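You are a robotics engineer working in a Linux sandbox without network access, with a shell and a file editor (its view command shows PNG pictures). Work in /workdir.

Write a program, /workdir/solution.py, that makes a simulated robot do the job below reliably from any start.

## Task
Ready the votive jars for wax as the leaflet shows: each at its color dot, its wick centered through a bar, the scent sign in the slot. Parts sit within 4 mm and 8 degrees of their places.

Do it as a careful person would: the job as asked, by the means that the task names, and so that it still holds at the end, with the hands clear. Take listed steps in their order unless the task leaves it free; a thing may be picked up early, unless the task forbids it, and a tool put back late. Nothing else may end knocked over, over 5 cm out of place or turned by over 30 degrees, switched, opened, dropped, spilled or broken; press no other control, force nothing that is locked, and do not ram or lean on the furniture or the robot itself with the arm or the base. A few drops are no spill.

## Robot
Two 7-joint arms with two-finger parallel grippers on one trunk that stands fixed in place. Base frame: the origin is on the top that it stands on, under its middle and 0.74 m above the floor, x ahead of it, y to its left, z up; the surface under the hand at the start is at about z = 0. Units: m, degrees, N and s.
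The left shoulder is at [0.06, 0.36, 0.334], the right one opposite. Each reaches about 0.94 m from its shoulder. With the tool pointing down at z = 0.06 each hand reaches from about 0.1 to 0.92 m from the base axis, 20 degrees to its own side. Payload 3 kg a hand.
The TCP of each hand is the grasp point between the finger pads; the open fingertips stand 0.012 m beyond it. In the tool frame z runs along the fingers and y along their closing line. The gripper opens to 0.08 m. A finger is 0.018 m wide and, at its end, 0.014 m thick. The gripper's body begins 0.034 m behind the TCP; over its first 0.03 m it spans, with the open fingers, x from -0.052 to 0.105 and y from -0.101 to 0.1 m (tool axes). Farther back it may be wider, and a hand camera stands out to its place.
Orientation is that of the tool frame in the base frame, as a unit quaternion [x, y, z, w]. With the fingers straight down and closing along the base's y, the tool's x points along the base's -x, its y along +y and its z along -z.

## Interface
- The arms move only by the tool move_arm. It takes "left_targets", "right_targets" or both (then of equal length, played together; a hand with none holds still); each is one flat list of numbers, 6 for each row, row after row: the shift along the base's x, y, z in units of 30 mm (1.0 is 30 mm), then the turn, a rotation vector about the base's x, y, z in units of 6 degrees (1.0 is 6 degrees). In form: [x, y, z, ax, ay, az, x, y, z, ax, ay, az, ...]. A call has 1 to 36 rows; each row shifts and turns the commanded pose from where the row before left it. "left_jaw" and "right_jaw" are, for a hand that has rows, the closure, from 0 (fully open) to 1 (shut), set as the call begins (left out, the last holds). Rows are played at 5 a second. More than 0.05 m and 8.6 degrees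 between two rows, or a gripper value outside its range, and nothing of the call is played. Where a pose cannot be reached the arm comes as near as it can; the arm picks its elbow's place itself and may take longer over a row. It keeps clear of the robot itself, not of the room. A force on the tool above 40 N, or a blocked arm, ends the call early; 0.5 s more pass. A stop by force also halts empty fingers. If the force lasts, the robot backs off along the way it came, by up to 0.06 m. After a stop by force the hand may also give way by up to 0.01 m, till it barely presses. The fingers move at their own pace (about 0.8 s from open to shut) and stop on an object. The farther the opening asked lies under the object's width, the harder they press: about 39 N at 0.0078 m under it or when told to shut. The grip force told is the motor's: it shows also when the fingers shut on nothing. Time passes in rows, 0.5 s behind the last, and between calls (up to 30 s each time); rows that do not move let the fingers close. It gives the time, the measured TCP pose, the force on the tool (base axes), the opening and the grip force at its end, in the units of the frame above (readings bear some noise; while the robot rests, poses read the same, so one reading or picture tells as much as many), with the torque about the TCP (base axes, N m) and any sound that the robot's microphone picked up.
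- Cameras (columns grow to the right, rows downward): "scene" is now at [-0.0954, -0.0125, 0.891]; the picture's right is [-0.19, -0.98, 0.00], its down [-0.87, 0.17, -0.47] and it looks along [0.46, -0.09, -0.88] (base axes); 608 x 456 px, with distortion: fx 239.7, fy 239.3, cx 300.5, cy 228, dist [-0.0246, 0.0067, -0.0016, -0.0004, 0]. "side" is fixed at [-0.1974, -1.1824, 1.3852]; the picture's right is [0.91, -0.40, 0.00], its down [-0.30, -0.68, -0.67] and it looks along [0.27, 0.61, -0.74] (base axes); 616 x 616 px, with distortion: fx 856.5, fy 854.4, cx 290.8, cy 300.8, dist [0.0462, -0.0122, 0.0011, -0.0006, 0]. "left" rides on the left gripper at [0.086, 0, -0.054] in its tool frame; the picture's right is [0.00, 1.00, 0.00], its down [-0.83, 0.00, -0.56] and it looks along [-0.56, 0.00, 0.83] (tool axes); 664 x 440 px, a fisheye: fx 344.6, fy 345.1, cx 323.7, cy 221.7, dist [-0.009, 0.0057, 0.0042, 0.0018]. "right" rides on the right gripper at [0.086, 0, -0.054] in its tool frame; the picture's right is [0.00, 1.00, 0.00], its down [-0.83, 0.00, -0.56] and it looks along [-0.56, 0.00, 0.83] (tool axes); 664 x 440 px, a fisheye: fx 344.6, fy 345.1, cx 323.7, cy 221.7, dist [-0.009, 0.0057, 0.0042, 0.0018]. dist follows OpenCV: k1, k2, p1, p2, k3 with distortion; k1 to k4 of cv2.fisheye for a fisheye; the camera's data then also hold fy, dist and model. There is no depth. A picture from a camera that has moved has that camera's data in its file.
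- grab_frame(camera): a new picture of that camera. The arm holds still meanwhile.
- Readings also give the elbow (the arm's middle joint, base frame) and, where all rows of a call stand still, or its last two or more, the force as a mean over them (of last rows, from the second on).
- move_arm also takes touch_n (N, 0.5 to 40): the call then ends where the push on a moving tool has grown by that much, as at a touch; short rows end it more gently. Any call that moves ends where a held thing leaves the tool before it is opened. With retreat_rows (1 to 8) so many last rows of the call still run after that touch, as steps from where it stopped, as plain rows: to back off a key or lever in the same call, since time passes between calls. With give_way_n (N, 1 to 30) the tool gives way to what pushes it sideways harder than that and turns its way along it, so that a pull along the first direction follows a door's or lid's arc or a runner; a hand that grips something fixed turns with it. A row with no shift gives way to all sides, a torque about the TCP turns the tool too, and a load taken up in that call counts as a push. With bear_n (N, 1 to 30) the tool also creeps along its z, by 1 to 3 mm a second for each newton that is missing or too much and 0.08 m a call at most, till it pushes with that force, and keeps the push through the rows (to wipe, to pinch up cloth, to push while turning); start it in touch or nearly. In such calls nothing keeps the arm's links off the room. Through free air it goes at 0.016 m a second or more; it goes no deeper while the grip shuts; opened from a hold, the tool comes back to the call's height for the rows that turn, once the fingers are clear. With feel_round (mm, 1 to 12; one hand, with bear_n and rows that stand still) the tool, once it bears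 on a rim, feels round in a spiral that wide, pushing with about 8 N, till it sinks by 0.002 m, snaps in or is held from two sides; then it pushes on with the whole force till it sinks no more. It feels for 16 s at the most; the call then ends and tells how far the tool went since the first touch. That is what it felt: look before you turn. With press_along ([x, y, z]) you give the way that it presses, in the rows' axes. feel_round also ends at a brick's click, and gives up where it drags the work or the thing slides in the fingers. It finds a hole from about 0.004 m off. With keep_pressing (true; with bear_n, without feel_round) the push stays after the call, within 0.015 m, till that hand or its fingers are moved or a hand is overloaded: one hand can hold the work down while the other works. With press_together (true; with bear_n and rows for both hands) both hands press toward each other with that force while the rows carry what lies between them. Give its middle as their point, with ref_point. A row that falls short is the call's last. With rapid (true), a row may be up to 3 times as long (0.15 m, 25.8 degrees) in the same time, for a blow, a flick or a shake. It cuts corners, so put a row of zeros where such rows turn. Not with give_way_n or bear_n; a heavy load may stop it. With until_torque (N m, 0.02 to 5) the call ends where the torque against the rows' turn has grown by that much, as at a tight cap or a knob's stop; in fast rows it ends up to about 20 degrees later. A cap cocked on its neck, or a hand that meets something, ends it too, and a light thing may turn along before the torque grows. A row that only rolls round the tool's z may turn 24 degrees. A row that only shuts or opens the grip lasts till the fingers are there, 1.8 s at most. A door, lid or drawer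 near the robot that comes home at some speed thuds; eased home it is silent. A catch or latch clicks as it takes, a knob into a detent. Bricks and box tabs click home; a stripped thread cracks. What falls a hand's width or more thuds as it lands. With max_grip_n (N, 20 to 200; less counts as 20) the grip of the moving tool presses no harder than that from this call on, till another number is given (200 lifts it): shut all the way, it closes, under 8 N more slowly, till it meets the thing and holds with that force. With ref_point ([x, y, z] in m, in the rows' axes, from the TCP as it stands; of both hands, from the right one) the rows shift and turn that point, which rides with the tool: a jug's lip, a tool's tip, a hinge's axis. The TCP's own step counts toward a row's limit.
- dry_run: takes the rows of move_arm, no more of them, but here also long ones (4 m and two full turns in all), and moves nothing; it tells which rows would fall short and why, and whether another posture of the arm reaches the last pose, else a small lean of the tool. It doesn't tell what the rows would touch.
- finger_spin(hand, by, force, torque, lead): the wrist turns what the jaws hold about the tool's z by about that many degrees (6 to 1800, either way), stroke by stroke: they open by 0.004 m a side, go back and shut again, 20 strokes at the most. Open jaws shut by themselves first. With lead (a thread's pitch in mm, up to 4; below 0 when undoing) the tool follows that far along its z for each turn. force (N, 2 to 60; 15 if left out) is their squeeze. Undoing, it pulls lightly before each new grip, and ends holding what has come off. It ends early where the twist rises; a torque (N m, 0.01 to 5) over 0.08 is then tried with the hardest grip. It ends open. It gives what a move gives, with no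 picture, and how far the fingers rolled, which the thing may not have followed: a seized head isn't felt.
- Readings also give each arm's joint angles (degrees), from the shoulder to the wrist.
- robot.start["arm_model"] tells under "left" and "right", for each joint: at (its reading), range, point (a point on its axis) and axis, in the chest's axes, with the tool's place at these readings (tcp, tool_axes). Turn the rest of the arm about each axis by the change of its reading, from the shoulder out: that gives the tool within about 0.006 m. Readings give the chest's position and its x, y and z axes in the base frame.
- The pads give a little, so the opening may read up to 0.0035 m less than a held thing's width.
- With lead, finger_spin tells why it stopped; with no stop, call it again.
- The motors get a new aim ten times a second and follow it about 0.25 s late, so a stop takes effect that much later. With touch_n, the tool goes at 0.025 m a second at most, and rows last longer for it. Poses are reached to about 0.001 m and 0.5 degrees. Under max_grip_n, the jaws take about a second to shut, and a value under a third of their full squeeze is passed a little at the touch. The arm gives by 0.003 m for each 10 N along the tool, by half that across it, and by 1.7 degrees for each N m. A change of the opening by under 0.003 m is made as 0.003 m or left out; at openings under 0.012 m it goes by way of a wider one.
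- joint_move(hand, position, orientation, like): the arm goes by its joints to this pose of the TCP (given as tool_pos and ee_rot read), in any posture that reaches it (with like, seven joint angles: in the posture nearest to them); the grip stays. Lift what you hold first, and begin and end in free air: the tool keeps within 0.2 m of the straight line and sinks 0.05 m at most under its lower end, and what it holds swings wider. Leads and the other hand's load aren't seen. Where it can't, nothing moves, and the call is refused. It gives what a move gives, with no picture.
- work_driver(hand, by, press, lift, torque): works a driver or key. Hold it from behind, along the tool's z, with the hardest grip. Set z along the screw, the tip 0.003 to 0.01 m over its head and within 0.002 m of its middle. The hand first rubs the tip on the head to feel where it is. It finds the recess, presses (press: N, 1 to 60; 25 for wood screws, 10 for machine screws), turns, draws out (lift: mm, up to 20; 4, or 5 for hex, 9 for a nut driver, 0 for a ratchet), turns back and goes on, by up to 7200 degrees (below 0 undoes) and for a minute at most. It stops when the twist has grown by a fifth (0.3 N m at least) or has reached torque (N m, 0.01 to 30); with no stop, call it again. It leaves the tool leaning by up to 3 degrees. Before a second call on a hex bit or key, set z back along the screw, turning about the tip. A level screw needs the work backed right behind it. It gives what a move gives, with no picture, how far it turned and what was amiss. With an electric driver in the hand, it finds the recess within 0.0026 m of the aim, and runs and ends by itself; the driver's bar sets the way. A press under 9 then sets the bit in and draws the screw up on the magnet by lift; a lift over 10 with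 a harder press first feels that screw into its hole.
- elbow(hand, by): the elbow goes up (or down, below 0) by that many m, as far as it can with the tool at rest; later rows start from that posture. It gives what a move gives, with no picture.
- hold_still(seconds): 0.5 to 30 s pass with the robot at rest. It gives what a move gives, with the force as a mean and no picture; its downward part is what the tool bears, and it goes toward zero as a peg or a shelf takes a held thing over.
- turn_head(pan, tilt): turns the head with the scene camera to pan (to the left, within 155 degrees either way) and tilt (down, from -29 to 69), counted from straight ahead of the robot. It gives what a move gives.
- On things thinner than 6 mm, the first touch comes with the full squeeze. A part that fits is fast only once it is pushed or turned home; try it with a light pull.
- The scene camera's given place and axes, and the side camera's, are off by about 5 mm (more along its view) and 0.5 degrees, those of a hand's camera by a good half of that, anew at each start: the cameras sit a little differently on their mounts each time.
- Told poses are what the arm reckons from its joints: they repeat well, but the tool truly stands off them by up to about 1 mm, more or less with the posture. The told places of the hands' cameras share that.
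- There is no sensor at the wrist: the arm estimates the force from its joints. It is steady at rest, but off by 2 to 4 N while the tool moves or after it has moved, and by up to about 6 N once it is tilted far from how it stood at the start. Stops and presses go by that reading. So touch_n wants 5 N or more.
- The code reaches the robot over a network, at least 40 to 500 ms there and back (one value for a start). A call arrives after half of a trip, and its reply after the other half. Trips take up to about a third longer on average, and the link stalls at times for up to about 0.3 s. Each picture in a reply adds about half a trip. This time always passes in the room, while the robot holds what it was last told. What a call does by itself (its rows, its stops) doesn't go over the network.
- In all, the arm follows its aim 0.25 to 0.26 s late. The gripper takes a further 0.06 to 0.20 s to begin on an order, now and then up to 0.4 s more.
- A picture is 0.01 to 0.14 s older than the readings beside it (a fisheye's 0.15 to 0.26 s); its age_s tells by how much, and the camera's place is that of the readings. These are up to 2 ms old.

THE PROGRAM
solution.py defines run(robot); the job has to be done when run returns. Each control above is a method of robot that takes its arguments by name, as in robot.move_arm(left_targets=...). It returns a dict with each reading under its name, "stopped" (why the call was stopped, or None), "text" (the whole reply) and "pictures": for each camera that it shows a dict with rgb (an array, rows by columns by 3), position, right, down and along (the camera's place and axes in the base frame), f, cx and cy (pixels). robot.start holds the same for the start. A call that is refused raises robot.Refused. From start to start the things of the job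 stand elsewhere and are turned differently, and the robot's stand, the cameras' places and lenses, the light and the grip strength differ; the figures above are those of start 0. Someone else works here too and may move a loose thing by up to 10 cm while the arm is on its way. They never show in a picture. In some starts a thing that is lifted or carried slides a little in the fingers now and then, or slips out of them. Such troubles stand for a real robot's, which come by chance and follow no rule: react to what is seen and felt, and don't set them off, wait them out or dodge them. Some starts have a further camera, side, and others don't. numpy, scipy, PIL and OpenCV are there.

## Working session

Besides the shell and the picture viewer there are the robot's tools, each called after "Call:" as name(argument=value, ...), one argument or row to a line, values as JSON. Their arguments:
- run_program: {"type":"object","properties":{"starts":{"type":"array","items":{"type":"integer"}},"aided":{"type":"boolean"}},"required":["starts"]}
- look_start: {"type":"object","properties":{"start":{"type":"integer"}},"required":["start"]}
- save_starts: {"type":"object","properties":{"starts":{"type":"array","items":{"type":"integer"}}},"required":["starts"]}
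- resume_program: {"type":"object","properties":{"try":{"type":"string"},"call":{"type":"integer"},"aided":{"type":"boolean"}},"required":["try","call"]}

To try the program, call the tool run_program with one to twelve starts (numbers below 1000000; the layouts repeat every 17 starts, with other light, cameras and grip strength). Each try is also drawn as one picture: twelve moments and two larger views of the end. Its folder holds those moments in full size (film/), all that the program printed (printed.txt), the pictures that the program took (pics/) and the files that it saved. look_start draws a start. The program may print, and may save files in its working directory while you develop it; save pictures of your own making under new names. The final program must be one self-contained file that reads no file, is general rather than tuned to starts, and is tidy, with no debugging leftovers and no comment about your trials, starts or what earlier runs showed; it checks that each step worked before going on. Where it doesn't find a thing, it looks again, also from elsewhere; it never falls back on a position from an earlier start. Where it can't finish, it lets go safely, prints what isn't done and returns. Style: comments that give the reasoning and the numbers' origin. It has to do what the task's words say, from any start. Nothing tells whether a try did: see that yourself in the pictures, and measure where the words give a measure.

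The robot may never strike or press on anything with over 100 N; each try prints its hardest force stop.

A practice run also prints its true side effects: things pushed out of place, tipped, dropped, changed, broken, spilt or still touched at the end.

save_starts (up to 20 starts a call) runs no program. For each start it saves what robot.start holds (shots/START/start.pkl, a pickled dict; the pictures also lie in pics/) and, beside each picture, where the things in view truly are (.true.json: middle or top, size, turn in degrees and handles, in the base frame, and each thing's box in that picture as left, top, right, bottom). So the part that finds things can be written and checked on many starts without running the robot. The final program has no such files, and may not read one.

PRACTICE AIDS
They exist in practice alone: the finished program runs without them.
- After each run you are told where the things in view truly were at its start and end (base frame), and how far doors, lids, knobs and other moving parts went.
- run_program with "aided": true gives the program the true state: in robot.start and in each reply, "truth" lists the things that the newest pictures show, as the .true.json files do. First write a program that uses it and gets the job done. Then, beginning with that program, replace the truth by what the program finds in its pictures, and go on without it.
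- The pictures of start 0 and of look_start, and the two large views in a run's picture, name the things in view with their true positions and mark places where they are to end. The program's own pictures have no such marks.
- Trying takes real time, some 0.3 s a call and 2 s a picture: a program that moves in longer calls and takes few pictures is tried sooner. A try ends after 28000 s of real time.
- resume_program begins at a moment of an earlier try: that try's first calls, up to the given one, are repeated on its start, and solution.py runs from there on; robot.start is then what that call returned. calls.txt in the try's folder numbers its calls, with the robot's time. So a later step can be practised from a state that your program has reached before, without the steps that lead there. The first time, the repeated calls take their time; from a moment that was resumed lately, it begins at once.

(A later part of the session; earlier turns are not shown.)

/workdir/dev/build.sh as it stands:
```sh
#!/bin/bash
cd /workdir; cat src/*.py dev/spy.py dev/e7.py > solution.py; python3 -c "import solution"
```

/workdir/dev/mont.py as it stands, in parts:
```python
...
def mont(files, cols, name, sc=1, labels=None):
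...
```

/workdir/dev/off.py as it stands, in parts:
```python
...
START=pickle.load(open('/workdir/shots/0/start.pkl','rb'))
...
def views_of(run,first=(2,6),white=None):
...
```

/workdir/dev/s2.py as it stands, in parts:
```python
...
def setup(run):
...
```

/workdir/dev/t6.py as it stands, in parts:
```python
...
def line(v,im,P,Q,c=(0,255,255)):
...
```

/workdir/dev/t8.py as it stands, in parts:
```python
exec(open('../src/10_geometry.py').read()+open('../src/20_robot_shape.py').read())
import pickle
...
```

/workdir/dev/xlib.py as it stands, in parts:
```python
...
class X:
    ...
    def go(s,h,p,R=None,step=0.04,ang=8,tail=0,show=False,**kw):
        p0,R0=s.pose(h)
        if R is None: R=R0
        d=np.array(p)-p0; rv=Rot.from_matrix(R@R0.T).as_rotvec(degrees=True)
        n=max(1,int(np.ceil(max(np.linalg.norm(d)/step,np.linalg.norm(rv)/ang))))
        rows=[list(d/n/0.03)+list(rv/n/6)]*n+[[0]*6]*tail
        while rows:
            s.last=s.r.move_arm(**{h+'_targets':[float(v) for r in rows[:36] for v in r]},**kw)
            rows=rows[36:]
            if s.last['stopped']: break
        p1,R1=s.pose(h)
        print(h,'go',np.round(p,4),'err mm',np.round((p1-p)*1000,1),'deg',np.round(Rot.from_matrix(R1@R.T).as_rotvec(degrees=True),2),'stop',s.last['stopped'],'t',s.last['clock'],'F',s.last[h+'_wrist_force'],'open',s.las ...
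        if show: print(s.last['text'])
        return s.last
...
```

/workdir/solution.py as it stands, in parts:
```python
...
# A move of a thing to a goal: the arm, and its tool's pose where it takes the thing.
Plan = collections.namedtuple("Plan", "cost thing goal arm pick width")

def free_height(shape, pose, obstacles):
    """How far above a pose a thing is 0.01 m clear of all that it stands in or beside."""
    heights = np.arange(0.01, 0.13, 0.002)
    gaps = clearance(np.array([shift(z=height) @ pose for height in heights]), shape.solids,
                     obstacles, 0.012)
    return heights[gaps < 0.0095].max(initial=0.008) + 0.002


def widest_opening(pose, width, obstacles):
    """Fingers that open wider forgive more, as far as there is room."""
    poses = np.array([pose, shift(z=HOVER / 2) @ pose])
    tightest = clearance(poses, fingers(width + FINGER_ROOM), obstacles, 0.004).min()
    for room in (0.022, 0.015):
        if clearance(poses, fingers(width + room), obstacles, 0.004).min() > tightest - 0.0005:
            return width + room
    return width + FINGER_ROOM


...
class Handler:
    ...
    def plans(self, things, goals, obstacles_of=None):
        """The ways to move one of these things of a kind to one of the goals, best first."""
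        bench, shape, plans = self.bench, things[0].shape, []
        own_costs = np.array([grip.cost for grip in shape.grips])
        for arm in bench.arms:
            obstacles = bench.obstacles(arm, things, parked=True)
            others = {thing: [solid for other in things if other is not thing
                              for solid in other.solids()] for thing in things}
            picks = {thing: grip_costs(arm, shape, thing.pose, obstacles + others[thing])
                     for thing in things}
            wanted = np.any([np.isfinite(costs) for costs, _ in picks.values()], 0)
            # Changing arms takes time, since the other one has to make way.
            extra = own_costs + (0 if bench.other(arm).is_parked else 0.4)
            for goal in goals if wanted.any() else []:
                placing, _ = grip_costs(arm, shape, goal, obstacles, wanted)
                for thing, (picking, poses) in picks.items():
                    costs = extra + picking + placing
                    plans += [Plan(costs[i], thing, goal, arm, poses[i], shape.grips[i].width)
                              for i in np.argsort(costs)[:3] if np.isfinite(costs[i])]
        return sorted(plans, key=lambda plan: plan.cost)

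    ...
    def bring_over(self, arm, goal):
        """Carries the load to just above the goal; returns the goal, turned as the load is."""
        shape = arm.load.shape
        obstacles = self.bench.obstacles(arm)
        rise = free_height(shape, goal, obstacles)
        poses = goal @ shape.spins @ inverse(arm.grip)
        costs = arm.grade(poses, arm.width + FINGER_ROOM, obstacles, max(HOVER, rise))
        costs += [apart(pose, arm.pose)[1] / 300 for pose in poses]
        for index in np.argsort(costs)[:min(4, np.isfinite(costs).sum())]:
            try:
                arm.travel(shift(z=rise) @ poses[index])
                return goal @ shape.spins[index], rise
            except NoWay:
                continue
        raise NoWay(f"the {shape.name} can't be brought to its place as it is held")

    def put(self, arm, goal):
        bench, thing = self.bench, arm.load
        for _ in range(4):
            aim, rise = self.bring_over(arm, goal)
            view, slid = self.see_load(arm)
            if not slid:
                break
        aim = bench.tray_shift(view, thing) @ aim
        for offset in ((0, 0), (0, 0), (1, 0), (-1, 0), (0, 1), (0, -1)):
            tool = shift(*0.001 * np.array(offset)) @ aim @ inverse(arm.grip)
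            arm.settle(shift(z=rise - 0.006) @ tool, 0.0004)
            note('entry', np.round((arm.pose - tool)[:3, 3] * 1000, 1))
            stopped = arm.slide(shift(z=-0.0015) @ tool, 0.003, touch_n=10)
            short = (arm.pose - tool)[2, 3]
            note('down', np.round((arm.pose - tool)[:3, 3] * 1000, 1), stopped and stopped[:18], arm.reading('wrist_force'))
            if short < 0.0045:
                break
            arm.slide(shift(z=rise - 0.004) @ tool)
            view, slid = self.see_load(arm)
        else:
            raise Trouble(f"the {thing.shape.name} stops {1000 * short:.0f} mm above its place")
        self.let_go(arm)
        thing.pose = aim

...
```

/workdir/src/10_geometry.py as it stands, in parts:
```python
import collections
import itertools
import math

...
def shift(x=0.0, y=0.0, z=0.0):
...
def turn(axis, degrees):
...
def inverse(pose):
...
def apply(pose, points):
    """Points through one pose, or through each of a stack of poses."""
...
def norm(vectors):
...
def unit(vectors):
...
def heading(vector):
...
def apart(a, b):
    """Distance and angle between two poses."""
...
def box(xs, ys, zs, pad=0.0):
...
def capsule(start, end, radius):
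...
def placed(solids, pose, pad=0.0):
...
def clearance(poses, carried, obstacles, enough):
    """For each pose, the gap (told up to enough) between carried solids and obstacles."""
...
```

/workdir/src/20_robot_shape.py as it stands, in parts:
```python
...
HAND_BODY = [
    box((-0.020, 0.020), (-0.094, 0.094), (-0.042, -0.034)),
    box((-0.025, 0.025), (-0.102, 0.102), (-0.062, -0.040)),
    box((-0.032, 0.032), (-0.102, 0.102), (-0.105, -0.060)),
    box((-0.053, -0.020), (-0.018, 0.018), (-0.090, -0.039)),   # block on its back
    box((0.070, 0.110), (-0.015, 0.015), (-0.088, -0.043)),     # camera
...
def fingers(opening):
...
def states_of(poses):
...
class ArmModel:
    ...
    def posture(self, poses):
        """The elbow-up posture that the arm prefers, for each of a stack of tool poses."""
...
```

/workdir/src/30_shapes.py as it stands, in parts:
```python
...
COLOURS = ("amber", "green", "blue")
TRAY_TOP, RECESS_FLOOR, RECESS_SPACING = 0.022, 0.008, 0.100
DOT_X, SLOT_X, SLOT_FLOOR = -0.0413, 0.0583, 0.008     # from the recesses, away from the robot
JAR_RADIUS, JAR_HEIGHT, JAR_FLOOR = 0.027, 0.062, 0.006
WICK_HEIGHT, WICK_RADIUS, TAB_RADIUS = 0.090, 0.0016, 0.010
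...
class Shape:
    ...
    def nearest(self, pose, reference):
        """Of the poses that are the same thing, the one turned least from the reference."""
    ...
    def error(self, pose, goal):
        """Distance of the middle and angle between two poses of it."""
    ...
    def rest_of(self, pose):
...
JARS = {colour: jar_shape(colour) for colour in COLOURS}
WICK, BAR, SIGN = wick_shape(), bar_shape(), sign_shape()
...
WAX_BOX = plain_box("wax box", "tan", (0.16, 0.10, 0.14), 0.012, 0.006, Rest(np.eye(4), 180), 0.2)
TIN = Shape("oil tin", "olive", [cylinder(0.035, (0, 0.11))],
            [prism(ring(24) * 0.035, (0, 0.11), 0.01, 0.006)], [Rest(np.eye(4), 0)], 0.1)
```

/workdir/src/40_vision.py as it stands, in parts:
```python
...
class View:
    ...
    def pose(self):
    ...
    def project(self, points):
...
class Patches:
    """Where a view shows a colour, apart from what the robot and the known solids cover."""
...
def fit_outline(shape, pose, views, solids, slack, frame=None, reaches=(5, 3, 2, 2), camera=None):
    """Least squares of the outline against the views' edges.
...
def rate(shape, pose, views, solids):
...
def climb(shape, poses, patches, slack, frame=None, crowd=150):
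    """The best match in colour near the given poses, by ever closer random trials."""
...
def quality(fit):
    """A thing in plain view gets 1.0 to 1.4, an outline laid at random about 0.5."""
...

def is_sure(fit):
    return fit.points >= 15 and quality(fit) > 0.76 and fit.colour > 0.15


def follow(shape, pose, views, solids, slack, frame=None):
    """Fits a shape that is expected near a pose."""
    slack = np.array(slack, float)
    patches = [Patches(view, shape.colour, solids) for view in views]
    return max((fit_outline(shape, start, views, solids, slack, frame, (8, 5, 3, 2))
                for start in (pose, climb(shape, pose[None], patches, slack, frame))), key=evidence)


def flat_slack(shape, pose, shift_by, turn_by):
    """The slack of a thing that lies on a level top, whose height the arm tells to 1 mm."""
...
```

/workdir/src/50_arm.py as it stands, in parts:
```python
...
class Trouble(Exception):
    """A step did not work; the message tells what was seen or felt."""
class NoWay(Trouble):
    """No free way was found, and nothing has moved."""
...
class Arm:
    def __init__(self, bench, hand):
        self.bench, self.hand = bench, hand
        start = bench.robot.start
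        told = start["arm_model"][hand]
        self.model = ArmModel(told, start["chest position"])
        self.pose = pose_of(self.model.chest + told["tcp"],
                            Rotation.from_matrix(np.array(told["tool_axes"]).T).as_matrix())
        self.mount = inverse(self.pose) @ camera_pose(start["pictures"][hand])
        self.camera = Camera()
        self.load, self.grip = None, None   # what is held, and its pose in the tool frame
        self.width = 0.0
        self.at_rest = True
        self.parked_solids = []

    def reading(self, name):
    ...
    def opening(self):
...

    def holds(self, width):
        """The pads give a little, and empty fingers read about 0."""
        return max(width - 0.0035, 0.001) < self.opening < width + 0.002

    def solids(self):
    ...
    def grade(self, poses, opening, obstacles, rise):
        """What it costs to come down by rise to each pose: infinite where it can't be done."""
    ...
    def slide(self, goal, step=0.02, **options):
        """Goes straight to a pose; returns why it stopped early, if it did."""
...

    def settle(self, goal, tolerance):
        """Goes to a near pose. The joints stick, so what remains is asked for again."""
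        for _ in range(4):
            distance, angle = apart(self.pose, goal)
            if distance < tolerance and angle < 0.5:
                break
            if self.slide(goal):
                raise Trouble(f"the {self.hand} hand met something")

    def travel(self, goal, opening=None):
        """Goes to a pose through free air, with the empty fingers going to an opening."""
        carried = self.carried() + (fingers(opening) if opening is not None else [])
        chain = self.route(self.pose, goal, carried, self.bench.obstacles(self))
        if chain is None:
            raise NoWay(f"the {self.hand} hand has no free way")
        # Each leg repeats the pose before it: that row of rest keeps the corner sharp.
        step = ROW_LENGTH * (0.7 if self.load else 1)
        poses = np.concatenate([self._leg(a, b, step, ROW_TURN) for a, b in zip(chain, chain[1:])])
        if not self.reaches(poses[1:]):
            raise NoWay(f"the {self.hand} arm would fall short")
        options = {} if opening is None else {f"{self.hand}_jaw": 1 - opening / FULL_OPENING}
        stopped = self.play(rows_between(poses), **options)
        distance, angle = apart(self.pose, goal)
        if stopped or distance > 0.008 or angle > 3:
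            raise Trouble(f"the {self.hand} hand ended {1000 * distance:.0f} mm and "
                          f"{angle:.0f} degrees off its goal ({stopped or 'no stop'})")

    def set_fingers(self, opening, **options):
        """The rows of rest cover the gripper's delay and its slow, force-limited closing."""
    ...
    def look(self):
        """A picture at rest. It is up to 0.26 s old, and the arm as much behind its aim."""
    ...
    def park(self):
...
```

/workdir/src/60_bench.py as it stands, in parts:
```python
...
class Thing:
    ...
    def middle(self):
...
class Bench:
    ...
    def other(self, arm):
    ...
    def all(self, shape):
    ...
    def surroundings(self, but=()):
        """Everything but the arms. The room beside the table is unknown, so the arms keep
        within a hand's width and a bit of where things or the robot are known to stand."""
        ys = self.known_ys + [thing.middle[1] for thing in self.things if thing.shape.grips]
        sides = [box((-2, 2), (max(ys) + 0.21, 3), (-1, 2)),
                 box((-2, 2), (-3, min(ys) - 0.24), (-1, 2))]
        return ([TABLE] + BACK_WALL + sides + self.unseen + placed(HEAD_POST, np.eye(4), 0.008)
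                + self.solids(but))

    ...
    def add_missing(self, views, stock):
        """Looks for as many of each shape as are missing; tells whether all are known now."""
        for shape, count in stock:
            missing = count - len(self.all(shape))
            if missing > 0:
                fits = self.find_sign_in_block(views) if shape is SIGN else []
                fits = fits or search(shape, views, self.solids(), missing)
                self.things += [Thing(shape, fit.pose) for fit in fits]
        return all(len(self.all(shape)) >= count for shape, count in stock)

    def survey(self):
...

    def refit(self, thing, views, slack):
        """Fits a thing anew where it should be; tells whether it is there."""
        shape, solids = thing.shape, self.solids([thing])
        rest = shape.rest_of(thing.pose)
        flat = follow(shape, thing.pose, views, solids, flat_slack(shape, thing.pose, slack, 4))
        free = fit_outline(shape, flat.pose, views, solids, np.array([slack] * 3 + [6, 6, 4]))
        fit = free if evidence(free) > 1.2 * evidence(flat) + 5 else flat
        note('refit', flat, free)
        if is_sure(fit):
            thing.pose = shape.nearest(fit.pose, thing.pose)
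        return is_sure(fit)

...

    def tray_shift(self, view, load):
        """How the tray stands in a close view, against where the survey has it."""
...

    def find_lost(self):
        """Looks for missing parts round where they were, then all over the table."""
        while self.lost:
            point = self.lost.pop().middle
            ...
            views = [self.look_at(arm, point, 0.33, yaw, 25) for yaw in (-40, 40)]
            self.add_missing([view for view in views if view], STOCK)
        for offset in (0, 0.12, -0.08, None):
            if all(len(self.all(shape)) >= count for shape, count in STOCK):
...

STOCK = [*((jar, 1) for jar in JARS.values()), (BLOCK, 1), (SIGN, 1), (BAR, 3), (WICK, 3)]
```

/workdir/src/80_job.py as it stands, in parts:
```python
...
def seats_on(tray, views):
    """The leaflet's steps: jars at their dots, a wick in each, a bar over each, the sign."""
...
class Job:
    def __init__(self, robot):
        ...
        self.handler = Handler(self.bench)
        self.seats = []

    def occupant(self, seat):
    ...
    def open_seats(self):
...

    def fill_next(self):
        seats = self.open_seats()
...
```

View /workdir/v/m.png

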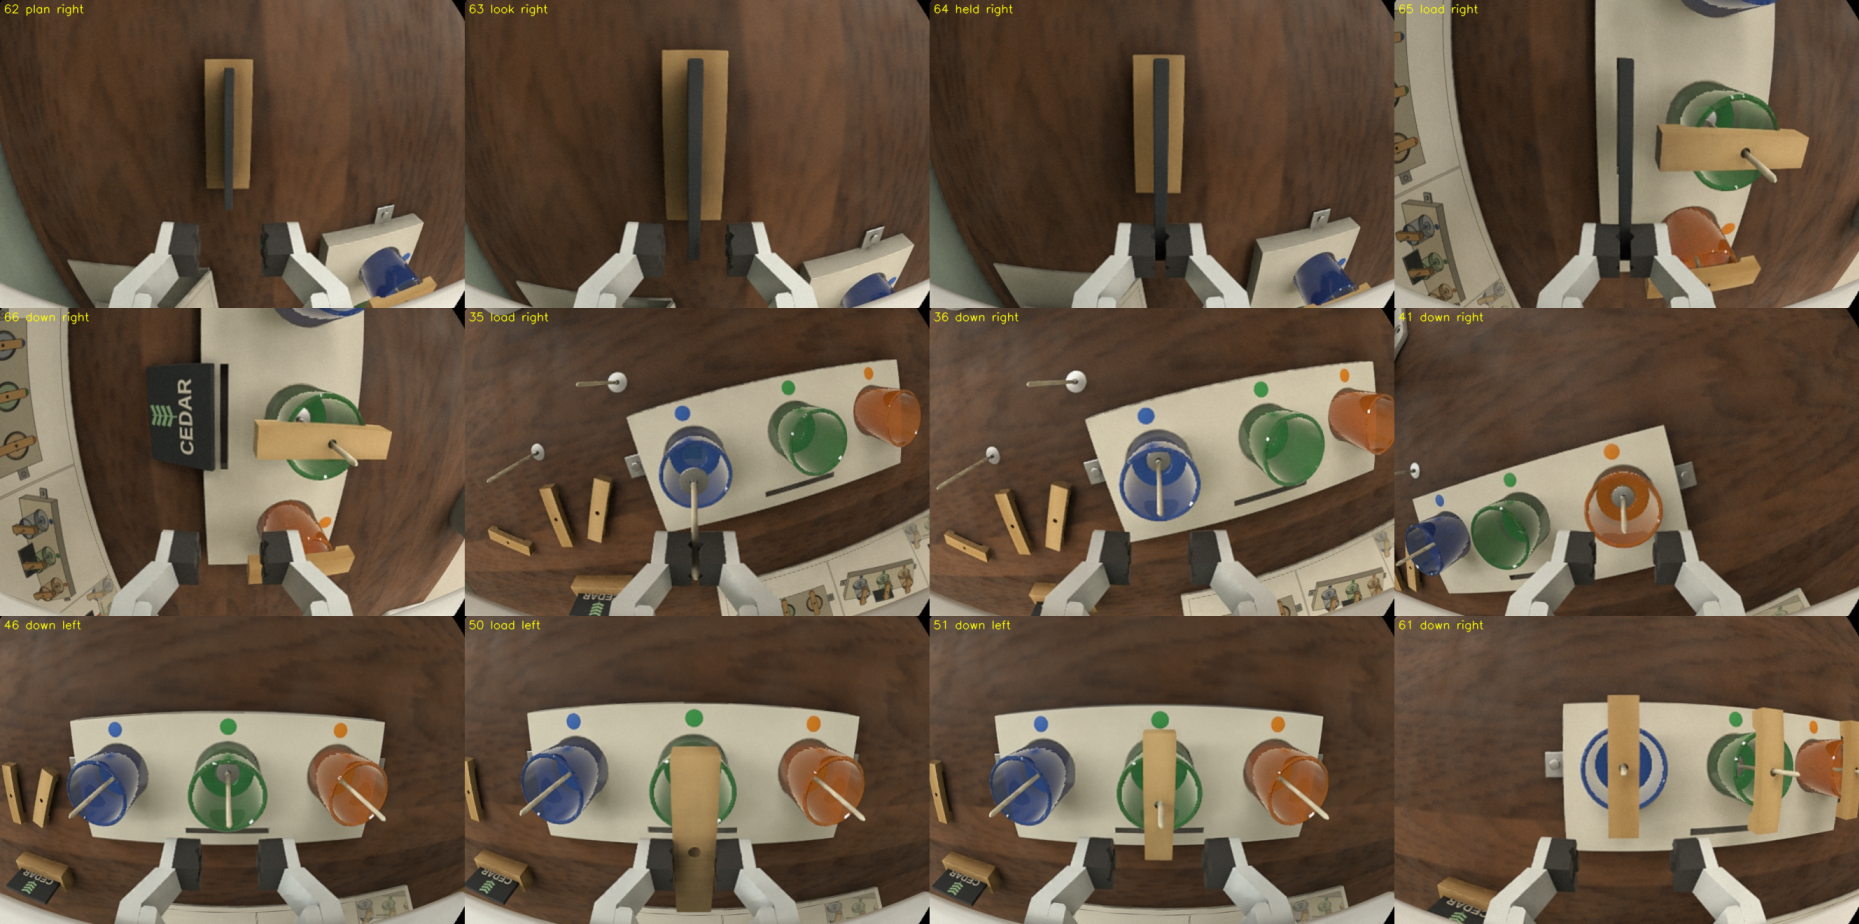

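View /workdir/runs/011_start2/film.png

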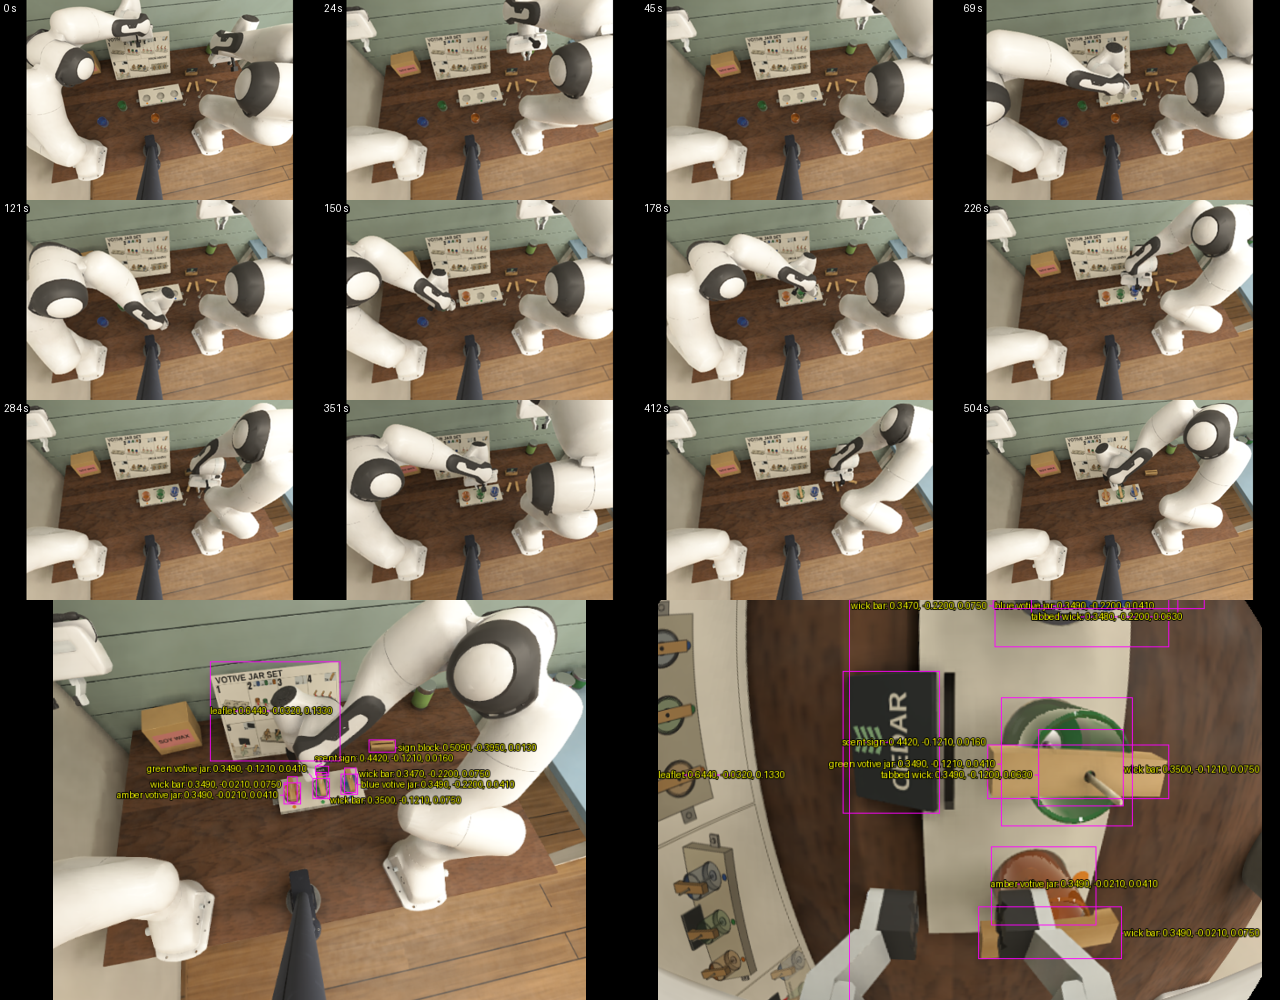

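```bash
cd /workdir; python3 - <<'E'
import re
p='src/10_geometry.py'; s=open(p).read()
s=s.replace("import collections\n","import collections\nimport contextlib\n")
open(p,'w').write(s)
p='src/30_shapes.py'; s=open(p).read()
s=s.replace("RECESS_SPACING = 0.022, 0.008, 0.100","RECESS_SPACING = 0.022, 0.010, 0.100").replace("JAR_FLOOR = 0.027, 0.062, 0.006","JAR_FLOOR = 0.027, 0.062, 0.008")
open(p,'w').write(s)
p='src/40_vision.py'; s=open(p).read()
s=s.replace('''    patches = [Patches(view, shape.colour, solids) for view in views]
    return max((fit_outline(shape, start, views, solids, slack, frame, (8, 5, 3, 2))
                for start in (pose, climb(shape, pose[None], patches, slack, frame))), key=evidence)
''','''    patches = [Patches(view, shape.colour, []) for view in views]
    return likeliest(*(fit_outline(shape, start, views, solids, slack, frame, (8, 5, 3, 2))
                       for start in (pose, climb(shape, pose[None], patches, slack, frame))))
''')
s=s.replace('''def is_sure(fit):
    return fit.points >= 15 and quality(fit) > 0.76 and fit.colour > 0.15
''','''def is_sure(fit):
    return fit.points >= 15 and quality(fit) > 0.76 and fit.colour > 0


def likeliest(expected, other):
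    """The expected fit, unless the other one is clearly better and shows about as much."""
    better = quality(other) > quality(expected) + 0.1 and other.points > 0.6 * expected.points
    return other if better else expected
''')
open(p,'w').write(s)

p='src/50_arm.py'; s=open(p).read()
a=s.index("    def settle("); b=s.index("    def travel(")
s=s[:a]+s[b:]
open(p,'w').write(s)

p='src/60_bench.py'; s=open(p).read()
s=s.replace('''        ys = self.known_ys + [thing.middle[1] for thing in self.things if thing.shape.grips]
        sides = [box((-2, 2), (max(ys) + 0.21, 3), (-1, 2)),
                 box((-2, 2), (-3, min(ys) - 0.24), (-1, 2))]''','''        sides = [box((-2, 2), (max(self.known_ys) + 0.21, 3), (-1, 2)),
                 box((-2, 2), (-3, min(self.known_ys) - 0.24), (-1, 2))]''')
s=s.replace('''                self.things += [Thing(shape, fit.pose) for fit in fits]
''','''                self.things += [Thing(shape, fit.pose) for fit in fits]
                self.known_ys += [fit.pose[1, 3] for fit in fits if shape.grips]
''')
a=s.index("    def refit("); b=s.index("    def tray_shift(")
s=s[:a]+'''    def screens_of(self, thing):
        """What can hide a thing. A wick shows through the glass of its jar."""
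        glass = [jar for jar in self.things if jar.shape in JARS.values() and thing.shape is WICK]
        return self.solids([thing] + glass)

    def refit(self, thing, views, slack=0.004):
        """Fits a thing anew where it should be; tells whether it is there."""
        shape, solids = thing.shape, self.screens_of(thing)
        flat = follow(shape, thing.pose, views, solids, flat_slack(shape, thing.pose, slack, 4))
        free = follow(shape, flat.pose, views, solids, [slack / 2] * 3 + [5, 5, 2])
        fit = likeliest(flat, free)
        if is_sure(fit):
            thing.pose = shape.nearest(fit.pose, thing.pose)
        note('refit', thing, flat, free)
        return is_sure(fit)

    def lose(self, thing):
        self.things.remove(thing)
        self.lost.append(thing)

    def check(self, things, views):
        """Refits the things that the views should show plainly; tells whether all are there."""
        count = len(self.lost)
        for thing in things:
            near = [view for view in views if norm(thing.middle - view.pose[:3, 3]) < 0.4]
            if (near and rate(thing.shape, thing.pose, near, self.screens_of(thing)).points > 40
                    and not self.refit(thing, near)):
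                self.lose(thing)
        return len(self.lost) == count

    def on_table(self):
        """The parts that stand or lie beside the tray."""
        return [thing for thing in self.things if thing.shape.grips
                and self.tray.solids()[0].distance(thing.middle * (1, 1, 0)) > 1e-6]

'''+s[b:]
s=s.replace('''            self.add_missing([view for view in views if view], STOCK)
''','''            views = [view for view in views if view]
            self.check([thing for thing in self.things
                        if thing.shape.grips and norm(thing.middle - point) < 0.2], views)
            self.add_missing(views, STOCK)
''')
open(p,'w').write(s)
E
cat > src/70_handling.py <<'E'


# ----------------------------------------------------------------------------
# Taking a thing and putting it down
# ----------------------------------------------------------------------------

HOVER = 0.045           # this far above a grip, the fingertips clear the thing by 0.02 m or more
FINGER_ROOM = 0.009     # the least by which open fingers are wider than the thing
TOUCH = 9               # N: well over the 2 to 4 N by which the force of a moving arm is off

# A move of a thing to a goal: the arm, its tool's pose where it takes the thing, the width held.
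Plan = collections.namedtuple("Plan", "cost thing goal arm pick width")


def free_height(shape, pose, obstacles):
    """How far above a pose a thing is 0.01 m clear of all that it stands in or beside."""
    heights = np.arange(0.01, 0.13, 0.002)
    gaps = clearance(np.array([shift(z=height) @ pose for height in heights]), shape.solids,
                     obstacles, 0.012)
    return heights[gaps < 0.0095].max(initial=0.008) + 0.002


def widest_opening(pose, width, obstacles):
    """Fingers that open wider forgive more, as far as there is room."""
    poses = np.array([pose, shift(z=HOVER / 2) @ pose])
    tightest = clearance(poses, fingers(width + FINGER_ROOM), obstacles, 0.004).min()
    for room in (0.022, 0.015):
        if clearance(poses, fingers(width + room), obstacles, 0.004).min() > tightest - 0.0005:
            return width + room
    return width + FINGER_ROOM


def grip_costs(arm, shape, pose, obstacles, wanted=True):
    """For each wanted grip on a thing at a pose: the least cost, and the tool's pose for it."""
    poses = pose @ shape.spins @ np.array([grip.pose for grip in shape.grips])[:, None]
    widths = np.array([grip.width for grip in shape.grips])
    costs = np.full(poses.shape[:2], np.inf)
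    rise = max(HOVER, free_height(shape, pose, obstacles))
    for width in np.unique(widths):
        index = (widths == width) & wanted
        costs[index] = arm.grade(poses[index].reshape(-1, 4, 4), width + FINGER_ROOM, obstacles,
                                 rise).reshape(-1, len(shape.spins))
    # Other things being equal, the camera stays toward the shoulder, with the wrist unwound.
    outward = unit((pose[:3, 3] - arm.model.shoulder) * (1, 1, 0))
    costs += 0.1 * (1 + poses[:, :, :3, 0] @ outward)
    return costs.min(1), poses[np.arange(len(poses)), costs.argmin(1)]


def between_pads(held, grip):
    """A thing's pose in the tool frame once the pads have squared and centred it."""
    pitch = heading((held[:3, :3] @ grip[:3, :3])[[2, 0], 2])
    return shift(*apply(held, grip[:3, 3]) * (1, 0, 1)) @ turn("y", pitch) @ inverse(grip)


class Handler:
    def __init__(self, bench):
        self.bench = bench

    def plans(self, things, goals, crowd=()):
        """The ways to move one of these things of a kind to one of the goals, best first.

        The crowd are further solids that may stand round when the thing is taken.
        """
        bench, shape, plans = self.bench, things[0].shape, []
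        own_costs = np.array([grip.cost for grip in shape.grips])
        for arm in bench.arms:
            picks = {thing: grip_costs(arm, shape, thing.pose,
                                       [*bench.obstacles(arm, [thing], parked=True), *crowd])
                     for thing in things}
            wanted = np.any([np.isfinite(costs) for costs, _ in picks.values()], 0)
            obstacles = bench.obstacles(arm, things, parked=True)
            # Changing arms takes time, since the other one has to make way.
            extra = own_costs + (0 if bench.other(arm).is_parked else 0.4)
            for goal in goals if wanted.any() else []:
                placing, _ = grip_costs(arm, shape, goal, obstacles, wanted)
                for thing, (picking, poses) in picks.items():
                    costs = extra + picking + placing
                    plans += [Plan(costs[i], thing, goal, arm, poses[i], shape.grips[i].width)
                              for i in np.argsort(costs)[:2] if np.isfinite(costs[i])]
        return sorted(plans, key=lambda plan: plan.cost)

    def table_goals(self, thing, rests):
        """Poses of a thing at the roomiest places on the table, near ones preferred."""
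        bench, goals = self.bench, []
        grid = np.array([(x, y, 0.02) for x in np.arange(0.14, 0.6, 0.02)
                         for y in np.arange(min(bench.known_ys), max(bench.known_ys), 0.02)])
        solids = bench.surroundings([thing])[1:] + [
            solid for arm in bench.arms for solid in arm.model.pedestal]
        room = np.min([solid.distance(grid) for solid in solids], 0)
        merit = np.minimum(room, 0.13) - 0.1 * norm(grid - thing.middle)
        merit[(room < 0.065) | (norm(grid - thing.middle) < 0.04)] = -np.inf
        for _ in range(6):
            if np.isinf(merit.max()):
                break
            spot = grid[merit.argmax()]
            merit[norm(grid - spot) < 0.09] = -np.inf
            goals += [shift(*spot[:2]) @ turn("z", yaw) @ shift(*-apply(rest.pose, thing.shape.middle)[:2])
                      @ rest.pose for rest in rests for yaw in range(0, rest.period or 1, 45)]
        return goals

    def move(self, plans):
        """Carries out the first of the plans for which the arm has a way."""
        for plan in plans[:8]:
            note('plan', plan.thing.shape.name, round(plan.cost, 2), plan.arm.hand, states_of(plan.pick)[0], '->', plan.goal[:3, 3])
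            try:
                taken = self.take(plan)
            except NoWay as e:
                note('noway', e)
                continue
            if taken:
                self.put(plan.arm, plan.goal)
            return
        raise Trouble("no arm has a way to take the next part")

    def take(self, plan):
        """Takes the thing up. Returns False if it was not as the plan has it."""
        bench, arm, thing = self.bench, plan.arm, plan.thing
        shape, planned = thing.shape, thing.pose
        grip = inverse(planned) @ plan.pick
        bench.other(arm).park()
        obstacles = bench.obstacles(arm, [thing])
        arm.travel(shift(z=HOVER) @ plan.pick, widest_opening(plan.pick, plan.width, obstacles))
        for height in (HOVER, 0):
            view = arm.look()
            seen = bench.refit(thing, [view])
            if not seen:
                bench.lose(thing)
            others = [other for other in bench.on_table() if height and other is not thing]
            distance, angle = shape.error(thing.pose, planned)
            if not (bench.check(others, [view]) and seen) or distance > 0.006 or angle > 8:
                return False
            pick = shape.nearest(thing.pose, planned) @ grip
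            if apart(arm.pose, shift(z=height) @ pick)[0] > 0.002:
                arm.slide(shift(z=height) @ pick)
            if height:
                arm.under_cover = True
                if arm.slide(pick, 0.006, touch_n=TOUCH):
                    bench.lose(thing)
                    raise Trouble(f"the fingers met something on their way to the {shape.name}")
        # The sign is held far off its middle; the lightest grip is enough for the rest.
        arm.set_fingers(0, max_grip_n=200 if shape is SIGN else 20)
        arm.load, arm.width = thing, plan.width
        arm.grip = between_pads(inverse(arm.pose) @ shape.nearest(thing.pose, planned), grip)
        note('held', arm.grip @ grip, arm.opening)
        if not arm.holds():
            raise Trouble(f"the fingers shut to {1000 * arm.opening:.0f} mm on the {shape.name}")
        arm.slide(shift(z=0.008) @ arm.pose, 0.004)
        arm.slide(shift(z=max(free_height(shape, thing.pose, obstacles) - 0.004, 0.015)) @ arm.pose,
                  0.012)
        arm.under_cover = False
        self.see_load(arm)
        return True

    def see_load(self, arm):
        """Looks how the thing sits in the fingers; returns the view and how far it has slid."""
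        thing, view = arm.load, arm.look()
        shape, expected = thing.shape, arm.pose @ arm.grip
        if not arm.holds():
            raise Trouble(f"the {shape.name} slipped out of the fingers")
        # Between the pads a thing can only slide along them and turn about the closing line.
        firm = fit_outline(shape, expected, [view], [], np.array([4e-4, 2e-4, 4e-4, 0.3, 0.5, 0.3]),
                           arm.pose)
        loose = follow(shape, expected, [view], [], [0.005, 2e-4, 0.005, 0.3, 10, 0.3], arm.pose)
        thing.pose = shape.nearest(likeliest(firm, loose).pose, expected)
        note('load', thing, firm, loose, 'SLID' if likeliest(firm, loose) is loose else '', inverse(arm.pose) @ thing.pose @ inverse(arm.grip), round(arm.opening, 4))
        arm.grip = inverse(arm.pose) @ thing.pose
        return view, shape.error(thing.pose, expected)

    def bring_over(self, arm, goal):
        """Carries the load to just above the goal; returns the goal as turned, and the height."""
        shape = arm.load.shape
        obstacles = self.bench.obstacles(arm)
        rise = free_height(shape, goal, obstacles)
        poses = goal @ shape.spins @ inverse(arm.grip)
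        costs = arm.grade(poses, arm.width + FINGER_ROOM, obstacles, max(HOVER, rise))
        costs += [apart(pose, arm.pose)[1] / 300 for pose in poses]
        for index in np.argsort(costs)[:min(4, np.isfinite(costs).sum())]:
            try:
                arm.travel(shift(z=rise) @ poses[index])
                return goal @ shape.spins[index], rise
            except NoWay:
                continue
        raise NoWay(f"the {shape.name} can't be brought to its place as it is held")

    def lower(self, arm, tool, rise):
        """Goes down to a pose from just above the entry; returns by how much it stays short."""
        # The joints' friction sets the tool aside by up to 1 mm, alike all the way down.
        # So each short stretch measures it, and the next one makes up for it.
        for height in (rise - 0.004, rise - 0.007):
            arm.slide(shift(z=height) @ tool)
            note('entry', np.round((arm.pose - tool)[:3, 3] * 1000, 1))
        arm.under_cover = True
        for depth in (0.002, 0.007):
            stopped = arm.slide(shift(z=-depth) @ tool, 0.003, touch_n=TOUCH)
            note('down', np.round((arm.pose - tool)[:3, 3] * 1000, 1), stopped and stopped[:50], arm.reading('wrist_force'))
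            if stopped:
                break
        return (arm.pose - tool)[2, 3]

    def put(self, arm, goal):
        bench, thing = self.bench, arm.load
        # After a miss, it is tried again as seen anew, then 1 mm to each side.
        for offset in ((0, 0), (0, 0), (1, 0), (-1, 0), (0, 1), (0, -1)):
            for _ in range(4):
                aim, rise = self.bring_over(arm, goal)
                view, (distance, angle) = self.see_load(arm)
                if distance < 0.003 and angle < 3:
                    break
            if aim[2, 3] > 0.005:
                aim = bench.tray_shift(view) @ aim
            tool = shift(*0.001 * np.array(offset)) @ aim @ inverse(arm.grip)
            short = self.lower(arm, tool, rise)
            # After a touch the hand gives way by up to 4 mm; a rim stops it 10 mm or more short.
            if short < 0.006 or not arm.holds():
                break
            arm.slide(shift(z=rise) @ tool)
            arm.under_cover = False
        else:
            raise Trouble(f"the {thing.shape.name} stops {1000 * short:.0f} mm above its place")
        if short > 0.001 and arm.holds():
            arm.slide(shift(z=-short) @ arm.pose, 0.002)
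        self.let_go(arm)
        thing.pose = aim
        if not bench.refit(thing, [arm.look()]):
            bench.lose(thing)

    def let_go(self, arm):
        thing, obstacles = arm.load, self.bench.obstacles(arm)
        thing.pose, arm.load = arm.pose @ arm.grip, None
        arm.set_fingers(widest_opening(arm.pose, arm.width, obstacles))
        arm.come_up()
E
python3 - <<'E'
p='/workdir/src/50_arm.py'; s=open(p).read()
s=s.replace('''    def holds(self, width):
        """The pads give a little, and empty fingers read about 0."""
        return max(width - 0.0035, 0.001) < self.opening < width + 0.002
''','''    def holds(self):
        """The pads give a little, and empty fingers read about 0."""
        return max(self.width - 0.0035, 0.001) < self.opening < self.width + 0.002
''')
s=s.replace('''        self.width = 0.0
''','''        self.width = 0.0
        self.under_cover = False
''')
s=s.replace('''    def travel(self, goal, opening=None):
        """Goes to a pose through free air, with the empty fingers going to an opening."""
''','''    def come_up(self):
        if self.under_cover:
            self.slide(shift(z=HOVER) @ self.pose, 0.012)
            self.under_cover = False

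    def travel(self, goal, opening=None):
        """Goes to a pose through free air, with the empty fingers going to an opening."""
        self.come_up()
''')
open(p,'w').write(s)
p='/workdir/src/60_bench.py'; s=open(p).read()
s=s.replace("def tray_shift(self, view, load):","def tray_shift(self, view):")
open(p,'w').write(s)
p='/workdir/src/80_job.py'; s=open(p).read()
a=s.index("    def fill_next(")
s=s[:a]+'''    def goals(self, shape):
        return [seat.pose for seat in self.open_seats() if seat.shape is shape]

    @contextlib.contextmanager
    def foreseen(self, shape):
        """The bench as it will be when the last thing of this kind has its turn."""
        now = self.bench.things
        stage = next(seat.stage for seat in self.seats if seat.shape is shape)
        earlier = [seat for seat in self.seats if seat.stage < stage]
        gone = [seat.shape for seat in self.seats if seat.stage <= stage]
        self.bench.things = ([thing for thing in now if thing.shape not in gone]
                             + [Thing(seat.shape, seat.pose) for seat in earlier])
        try:
            yield [solid for seat in self.seats if seat.stage == stage
                   for solid in placed(seat.shape.solids, seat.pose)]
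        finally:
            self.bench.things = now

    def later_cost(self, shape, pose):
        """What it will cost to seat a thing from a pose, when its turn has come."""
        goals = self.goals(shape)
        with self.foreseen(shape) as crowd:
            plans = self.handler.plans([Thing(shape, pose)], goals, crowd)
        return plans[0].cost if plans else np.inf

    def ways_aside(self, thing):
        """Moves to a free place on the table that bring a thing nearer to its seat."""
        shape = thing.shape
        steps = shape.rest_of(thing.pose).steps
        for wanted in range(steps + 1):
            goals = self.handler.table_goals(thing, [rest for rest in shape.rests
                                                     if rest.steps == wanted])
            plans = self.handler.plans([thing], goals)
            if not wanted:
                later = {}
                for plan in plans:
                    if len(later) < 5 and id(plan.goal) not in later:
                        later[id(plan.goal)] = self.later_cost(shape, plan.goal)
                plans = [plan._replace(cost=plan.cost + later[id(plan.goal)]) for plan in plans
                         if np.isfinite(later.get(id(plan.goal), np.inf))]
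            if plans:
                return sorted(plans, key=lambda plan: plan.cost)
        return []

    def ways_to_free(self, thing):
        """Moves that set a thing aside, or else one of the neighbours that hem it in."""
        neighbours = sorted((other for other in self.bench.on_table() if other is not thing
                             and norm(other.middle - thing.middle) < 0.16),
                            key=lambda other: norm(other.middle - thing.middle))
        for candidate in [thing] + neighbours:
            plans = self.ways_aside(candidate)
            if plans:
                return plans
        return []

    def next_plans(self):
        seats = self.open_seats()
        stage = seats[0].stage
        # What the hand could no longer get at beside the filled tray is moved while it can.
        for shape in dict.fromkeys(seat.shape for seat in seats if seat.stage > stage):
            for thing in self.loose(shape):
                if thing not in self.foreseen_things:
                    cost = self.later_cost(shape, thing.pose)
                    note('later', thing.shape.name, thing.middle, round(cost, 2))
                    plans = self.ways_to_free(thing) if cost > 4.5 else []
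                    if plans and (plans[0].thing is thing or np.isinf(cost)):
                        return plans
                    self.foreseen_things.append(thing)
        shapes = dict.fromkeys(seat.shape for seat in seats if seat.stage == stage)
        plans = [plan for shape in shapes
                 for plan in self.handler.plans(self.loose(shape), self.goals(shape))]
        for thing in (thing for shape in shapes for thing in self.loose(shape)):
            plans = plans or self.ways_to_free(thing)
        return sorted(plans, key=lambda plan: plan.cost)

    def recover(self):
        """Empties the hands after a step went wrong."""
        for arm in self.bench.arms:
            thing = arm.load
            if thing and arm.holds():
                arm.come_up()
                for goal in self.handler.table_goals(thing, thing.shape.rests):
                    with contextlib.suppress(NoWay):
                        self.handler.put(arm, goal)
                        break
            elif thing:
                self.handler.let_go(arm)
                self.bench.lose(thing)

    def work(self):
        views = self.bench.survey()
        self.seats = seats_on(self.bench.tray.pose, views)
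        troubles = 0
        for _ in range(24):
            try:
                self.bench.find_lost()
                if not self.open_seats():
                    break
                self.handler.move(self.next_plans())
            except Trouble as trouble:
                note('TROUBLE', trouble)
                troubles += 1
                if troubles > 2: break
                self.recover()
        note('END', [seat.name for seat in self.open_seats()])
'''
s=s.replace("        self.seats = []\n","        self.seats, self.foreseen_things = [], []\n")
open(p,'w').write(s)
E
dev/build.sh
cat > dev/p1.py <<'E'
# offline rehearsal of the planning, from a run's survey
from s2 import *
def note(*a):
    if a[0]=='later' and a[-1]>3: print('   ',*a)
class R: pass
def bench_for(run):
    b0,vs,use,T=setup(run); r=R(); r.start=START
    job=Job(r); b=job.bench; b.things=b0.things; b.tray=b0.tray; b.unseen=[]
    b.add_missing(use,[(WAX_BOX,1),(TIN,1)]+STOCK)
    job.seats=seats_on(b.tray.pose,use)
    for a in b.arms:
        a.pose=a.parking_pose
        a.parked_solids=placed(HAND_BODY,a.pose)+[capsule(c,c+1e-3,r) for c,r in zip(a.model.posture(a.pose[None])['centres'][0],a.model.posture(a.pose[None])['radii'])]
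    return job
import off,s2
off.note=note
if __name__=='__main__':
  for run in sys.argv[1:]:
    job=bench_for(run); b=job.bench; print(run,len(b.things)); t0=time.time()
    for k in range(18):
        if not job.open_seats(): break
        P=job.next_plans()
        if not P: print('  STUCK',[s.name for s in job.open_seats()]); break
        p=P[0]; s=states_of(p.pick)[0]
        print(f"  {p.thing.shape.name:9s} {p.cost:.2f} {p.arm.hand:5s} at {s[:3]} yaw {s[3]:.0f} pitch {s[4]:.0f}", f'ASIDE {p.goal[:3,3]}' if p.goal[2,3]<0.005 or not any(p.goal is x.pose for x in job.seats) else '', f'{time.time()-t0:.0f}s')
        p.thing.pose=p.goal
        for a in b.arms: a.pose=p.pick if a is p.arm else a.parking_pose
E
cd dev; python3 p1.py 009_start0 009_start14 008_start5 008_start10 008_start13
```

```text
009_start0 14
    later wick [ 0.193 -0.401  0.007] inf
  wick      0.37 left  at [ 0.215 -0.282  0.081] yaw -105 pitch 0 ASIDE [ 0.24  -0.328  0.   ] 11s
    later wick [ 0.193 -0.401  0.007] inf
  wick      0.37 left  at [ 0.24  -0.328  0.081] yaw -45 pitch 0 ASIDE [ 0.2   -0.268  0.   ] 19s
    later wick [ 0.193 -0.401  0.007] inf
  wick      0.77 left  at [ 0.319 -0.404  0.082] yaw -30 pitch -30 ASIDE [ 0.26  -0.348  0.   ] 27s
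    later wick [ 0.193 -0.401  0.007] inf
  wick      0.54 left  at [ 0.26  -0.348  0.081] yaw -30 pitch -15 ASIDE [ 0.16  -0.128  0.   ] 35s
    later wick [ 0.193 -0.401  0.007] inf
  wick      0.34 left  at [ 0.2   -0.268  0.081] yaw -105 pitch 0 ASIDE [ 0.2   -0.228  0.   ] 43s
    later wick [ 0.193 -0.401  0.007] inf
  green jar 0.07 left  at [0.488 0.254 0.05 ] yaw -15 pitch 15  47s
  amber jar 0.07 left  at [0.437 0.101 0.052] yaw -30 pitch 15  48s
  blue jar  0.31 left  at [0.237 0.132 0.051] yaw -45 pitch 30  48s
  wick      0.16 left  at [ 0.2   -0.228  0.081] yaw -75 pitch 0  50s
  wick      0.20 left  at [ 0.16  -0.128  0.081] yaw -75 pitch 15  51s
  STUCK ['wick in the amber jar', 'bar on the amber jar', 'bar on the green jar', 'bar on the blue jar', 'sign in the slot']
009_start14 14
  amber jar 0.07 right at [0.25  0.195 0.049] yaw 75 pitch 15  8s
  green jar 0.08 right at [0.45  0.095 0.051] yaw 30 pitch 15  9s
  blue jar  0.53 right at [0.09  0.203 0.05 ] yaw -30 pitch 30  9s
  wick      0.33 right at [ 0.321 -0.354  0.081] yaw 0 pitch 30  11s
  wick      0.60 left  at [ 0.124 -0.136  0.08 ] yaw -90 pitch 15  13s
  wick      0.44 left  at [ 0.216 -0.366  0.08 ] yaw 30 pitch 30  14s
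  bar       0.74 left  at [ 0.274 -0.291  0.021] yaw -86 pitch 0  15s
  bar       1.27 left  at [ 0.339 -0.207  0.02 ] yaw -14 pitch 30  16s
  bar       1.40 left  at [ 0.403 -0.331  0.02 ] yaw 53 pitch 30  16s
  sign      2.54 right at [ 0.508 -0.227  0.072] yaw 101 pitch 15  16s
008_start5 13
  amber jar 0.07 right at [0.29  0.234 0.048] yaw 60 pitch 15  8s
  green jar 0.10 right at [0.423 0.224 0.048] yaw 15 pitch 15  9s
  blue jar  0.75 right at [0.1   0.237 0.048] yaw -30 pitch 45  9s
  wick      0.58 left  at [ 0.244 -0.253  0.078] yaw -75 pitch -0  11s
  wick      0.20 left  at [ 0.181 -0.185  0.079] yaw -75 pitch 15  13s
  wick      0.45 left  at [ 0.118 -0.241  0.078] yaw 15 pitch 30  13s
  bar       0.68 left  at [ 0.332 -0.282  0.021] yaw -1 pitch -0  15s
  bar       1.34 left  at [ 0.387 -0.236  0.02 ] yaw -19 pitch 15  16s
  bar       1.71 right at [ 0.348 -0.381  0.019] yaw 9 pitch 30  16s
  sign      2.81 right at [ 0.44  -0.293  0.071] yaw 99 pitch 15  16s
008_start10 13
    later bar [0.353 0.007 0.008] inf
  bar       1.32 left  at [ 0.341 -0.059  0.018] yaw -19 pitch 15 ASIDE [ 0.28  -0.293  0.   ] 12s
    later bar [0.353 0.007 0.008] inf
  wick      0.40 left  at [ 0.228 -0.011  0.08 ] yaw -60 pitch 15 ASIDE [ 0.14  -0.113  0.   ] 22s
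    later bar [0.353 0.007 0.008] inf
  green jar 0.15 left  at [0.391 0.57  0.049] yaw 30 pitch 15  25s
  blue jar  0.28 left  at [0.198 0.579 0.05 ] yaw 60 pitch 30  26s
  amber jar 0.73 left  at [0.24  0.4   0.051] yaw 15 pitch 45  26s
  wick      0.20 left  at [ 0.239 -0.152  0.08 ] yaw -75 pitch 15  29s
  wick      0.20 left  at [ 0.14  -0.113  0.081] yaw -75 pitch 15  30s
  wick      0.38 left  at [0.129 0.01  0.08 ] yaw -15 pitch 30  31s
  bar       0.68 left  at [ 0.278 -0.295  0.021] yaw -135 pitch 15  32s
  bar       0.76 left  at [ 0.438 -0.214  0.023] yaw -161 pitch 15  33s
  STUCK ['bar on the amber jar', 'sign in the slot']
008_start13 13
  amber jar 0.07 right at [0.213 0.155 0.05 ] yaw 75 pitch 15  8s
  green jar 0.12 right at [0.446 0.226 0.051] yaw 0 pitch 15  9s
  blue jar  0.41 right at [0.328 0.381 0.053] yaw 75 pitch -15  9s
  wick      0.44 right at [ 0.245 -0.206  0.08 ] yaw 45 pitch 30  11s
  wick      0.51 right at [ 0.124 -0.065  0.082] yaw -0 pitch 30  13s
  wick      0.62 right at [ 0.272 -0.355  0.081] yaw -0 pitch 45  13s
  bar       0.75 right at [ 0.455 -0.391  0.022] yaw -14 pitch 15  14s
  bar       1.27 left  at [ 0.373 -0.224  0.019] yaw -123 pitch 15  15s
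  bar       0.99 left  at [ 0.384 -0.304  0.019] yaw 163 pitch 15  15s
  sign      1.51 left  at [ 0.458 -0.223  0.074] yaw -89 pitch 15  16s
```

```bash
cd /workdir/dev; cat > p2.py <<'E'
from p1 import *
job=bench_for('008_start10'); b=job.bench
vs,_=views_of('008_start10'); 
t=min(b.all(BAR),key=lambda t:norm(t.middle-(0.35,0.01,0)))
print('tray',b.tray.pose[:3,3],heading(b.tray.pose[:3,0]))
print(inverse(b.tray.pose)@t.pose)
b0,vs,use,T=setup('008_start10')
f=fit_outline(BAR,t.pose,vs,b.solids([t]),np.array([.004]*3+[10,10,5]),reaches=(8,5,3,2,2)); print(f[1:]); print(inverse(b.tray.pose)@f.pose)
print([ (x['centre'],x['yaw'],x['tilt']) for x in T if 'bar' in x['name']])
ims=[]
for v in vs:
    c=v.project(t.middle[None])[0].astype(int); im=v.picture['rgb'][:,:,::-1]
    im=cv2.copyMakeBorder(im,80,80,80,80,0); c=np.clip(c,0,(663,439))
    ims.append(cv2.resize(im[c[1]:c[1]+160,c[0]:c[0]+160],None,fx=2.5,fy=2.5,interpolation=cv2.INTER_CUBIC))
mont(ims,4,'../v/m.png',1,[str(i) for i in range(8)])
E
python3 p2.py
```

```text
tray [0.348 0.18  0.   ] -0.14121343300469602
[[ 0.975  0.222  0.001  0.005]
 [ 0.222 -0.975  0.    -0.173]
 [ 0.001  0.    -1.     0.017]
 [ 0.     0.     0.     1.   ]]
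(np.float64(0.7900677200902935), np.float32(0.831362), 443)
[[ 0.974  0.223 -0.029  0.005]
 [ 0.225 -0.962  0.157 -0.174]
 [ 0.007 -0.159 -0.987  0.019]
 [ 0.     0.     0.     1.   ]]
[([0.354, 0.008, 0.009], 13.0, 11), ([0.326, -0.054, 0.007], -19.0, 0), ([0.444, -0.214, 0.007], 19.0, 0)]
```

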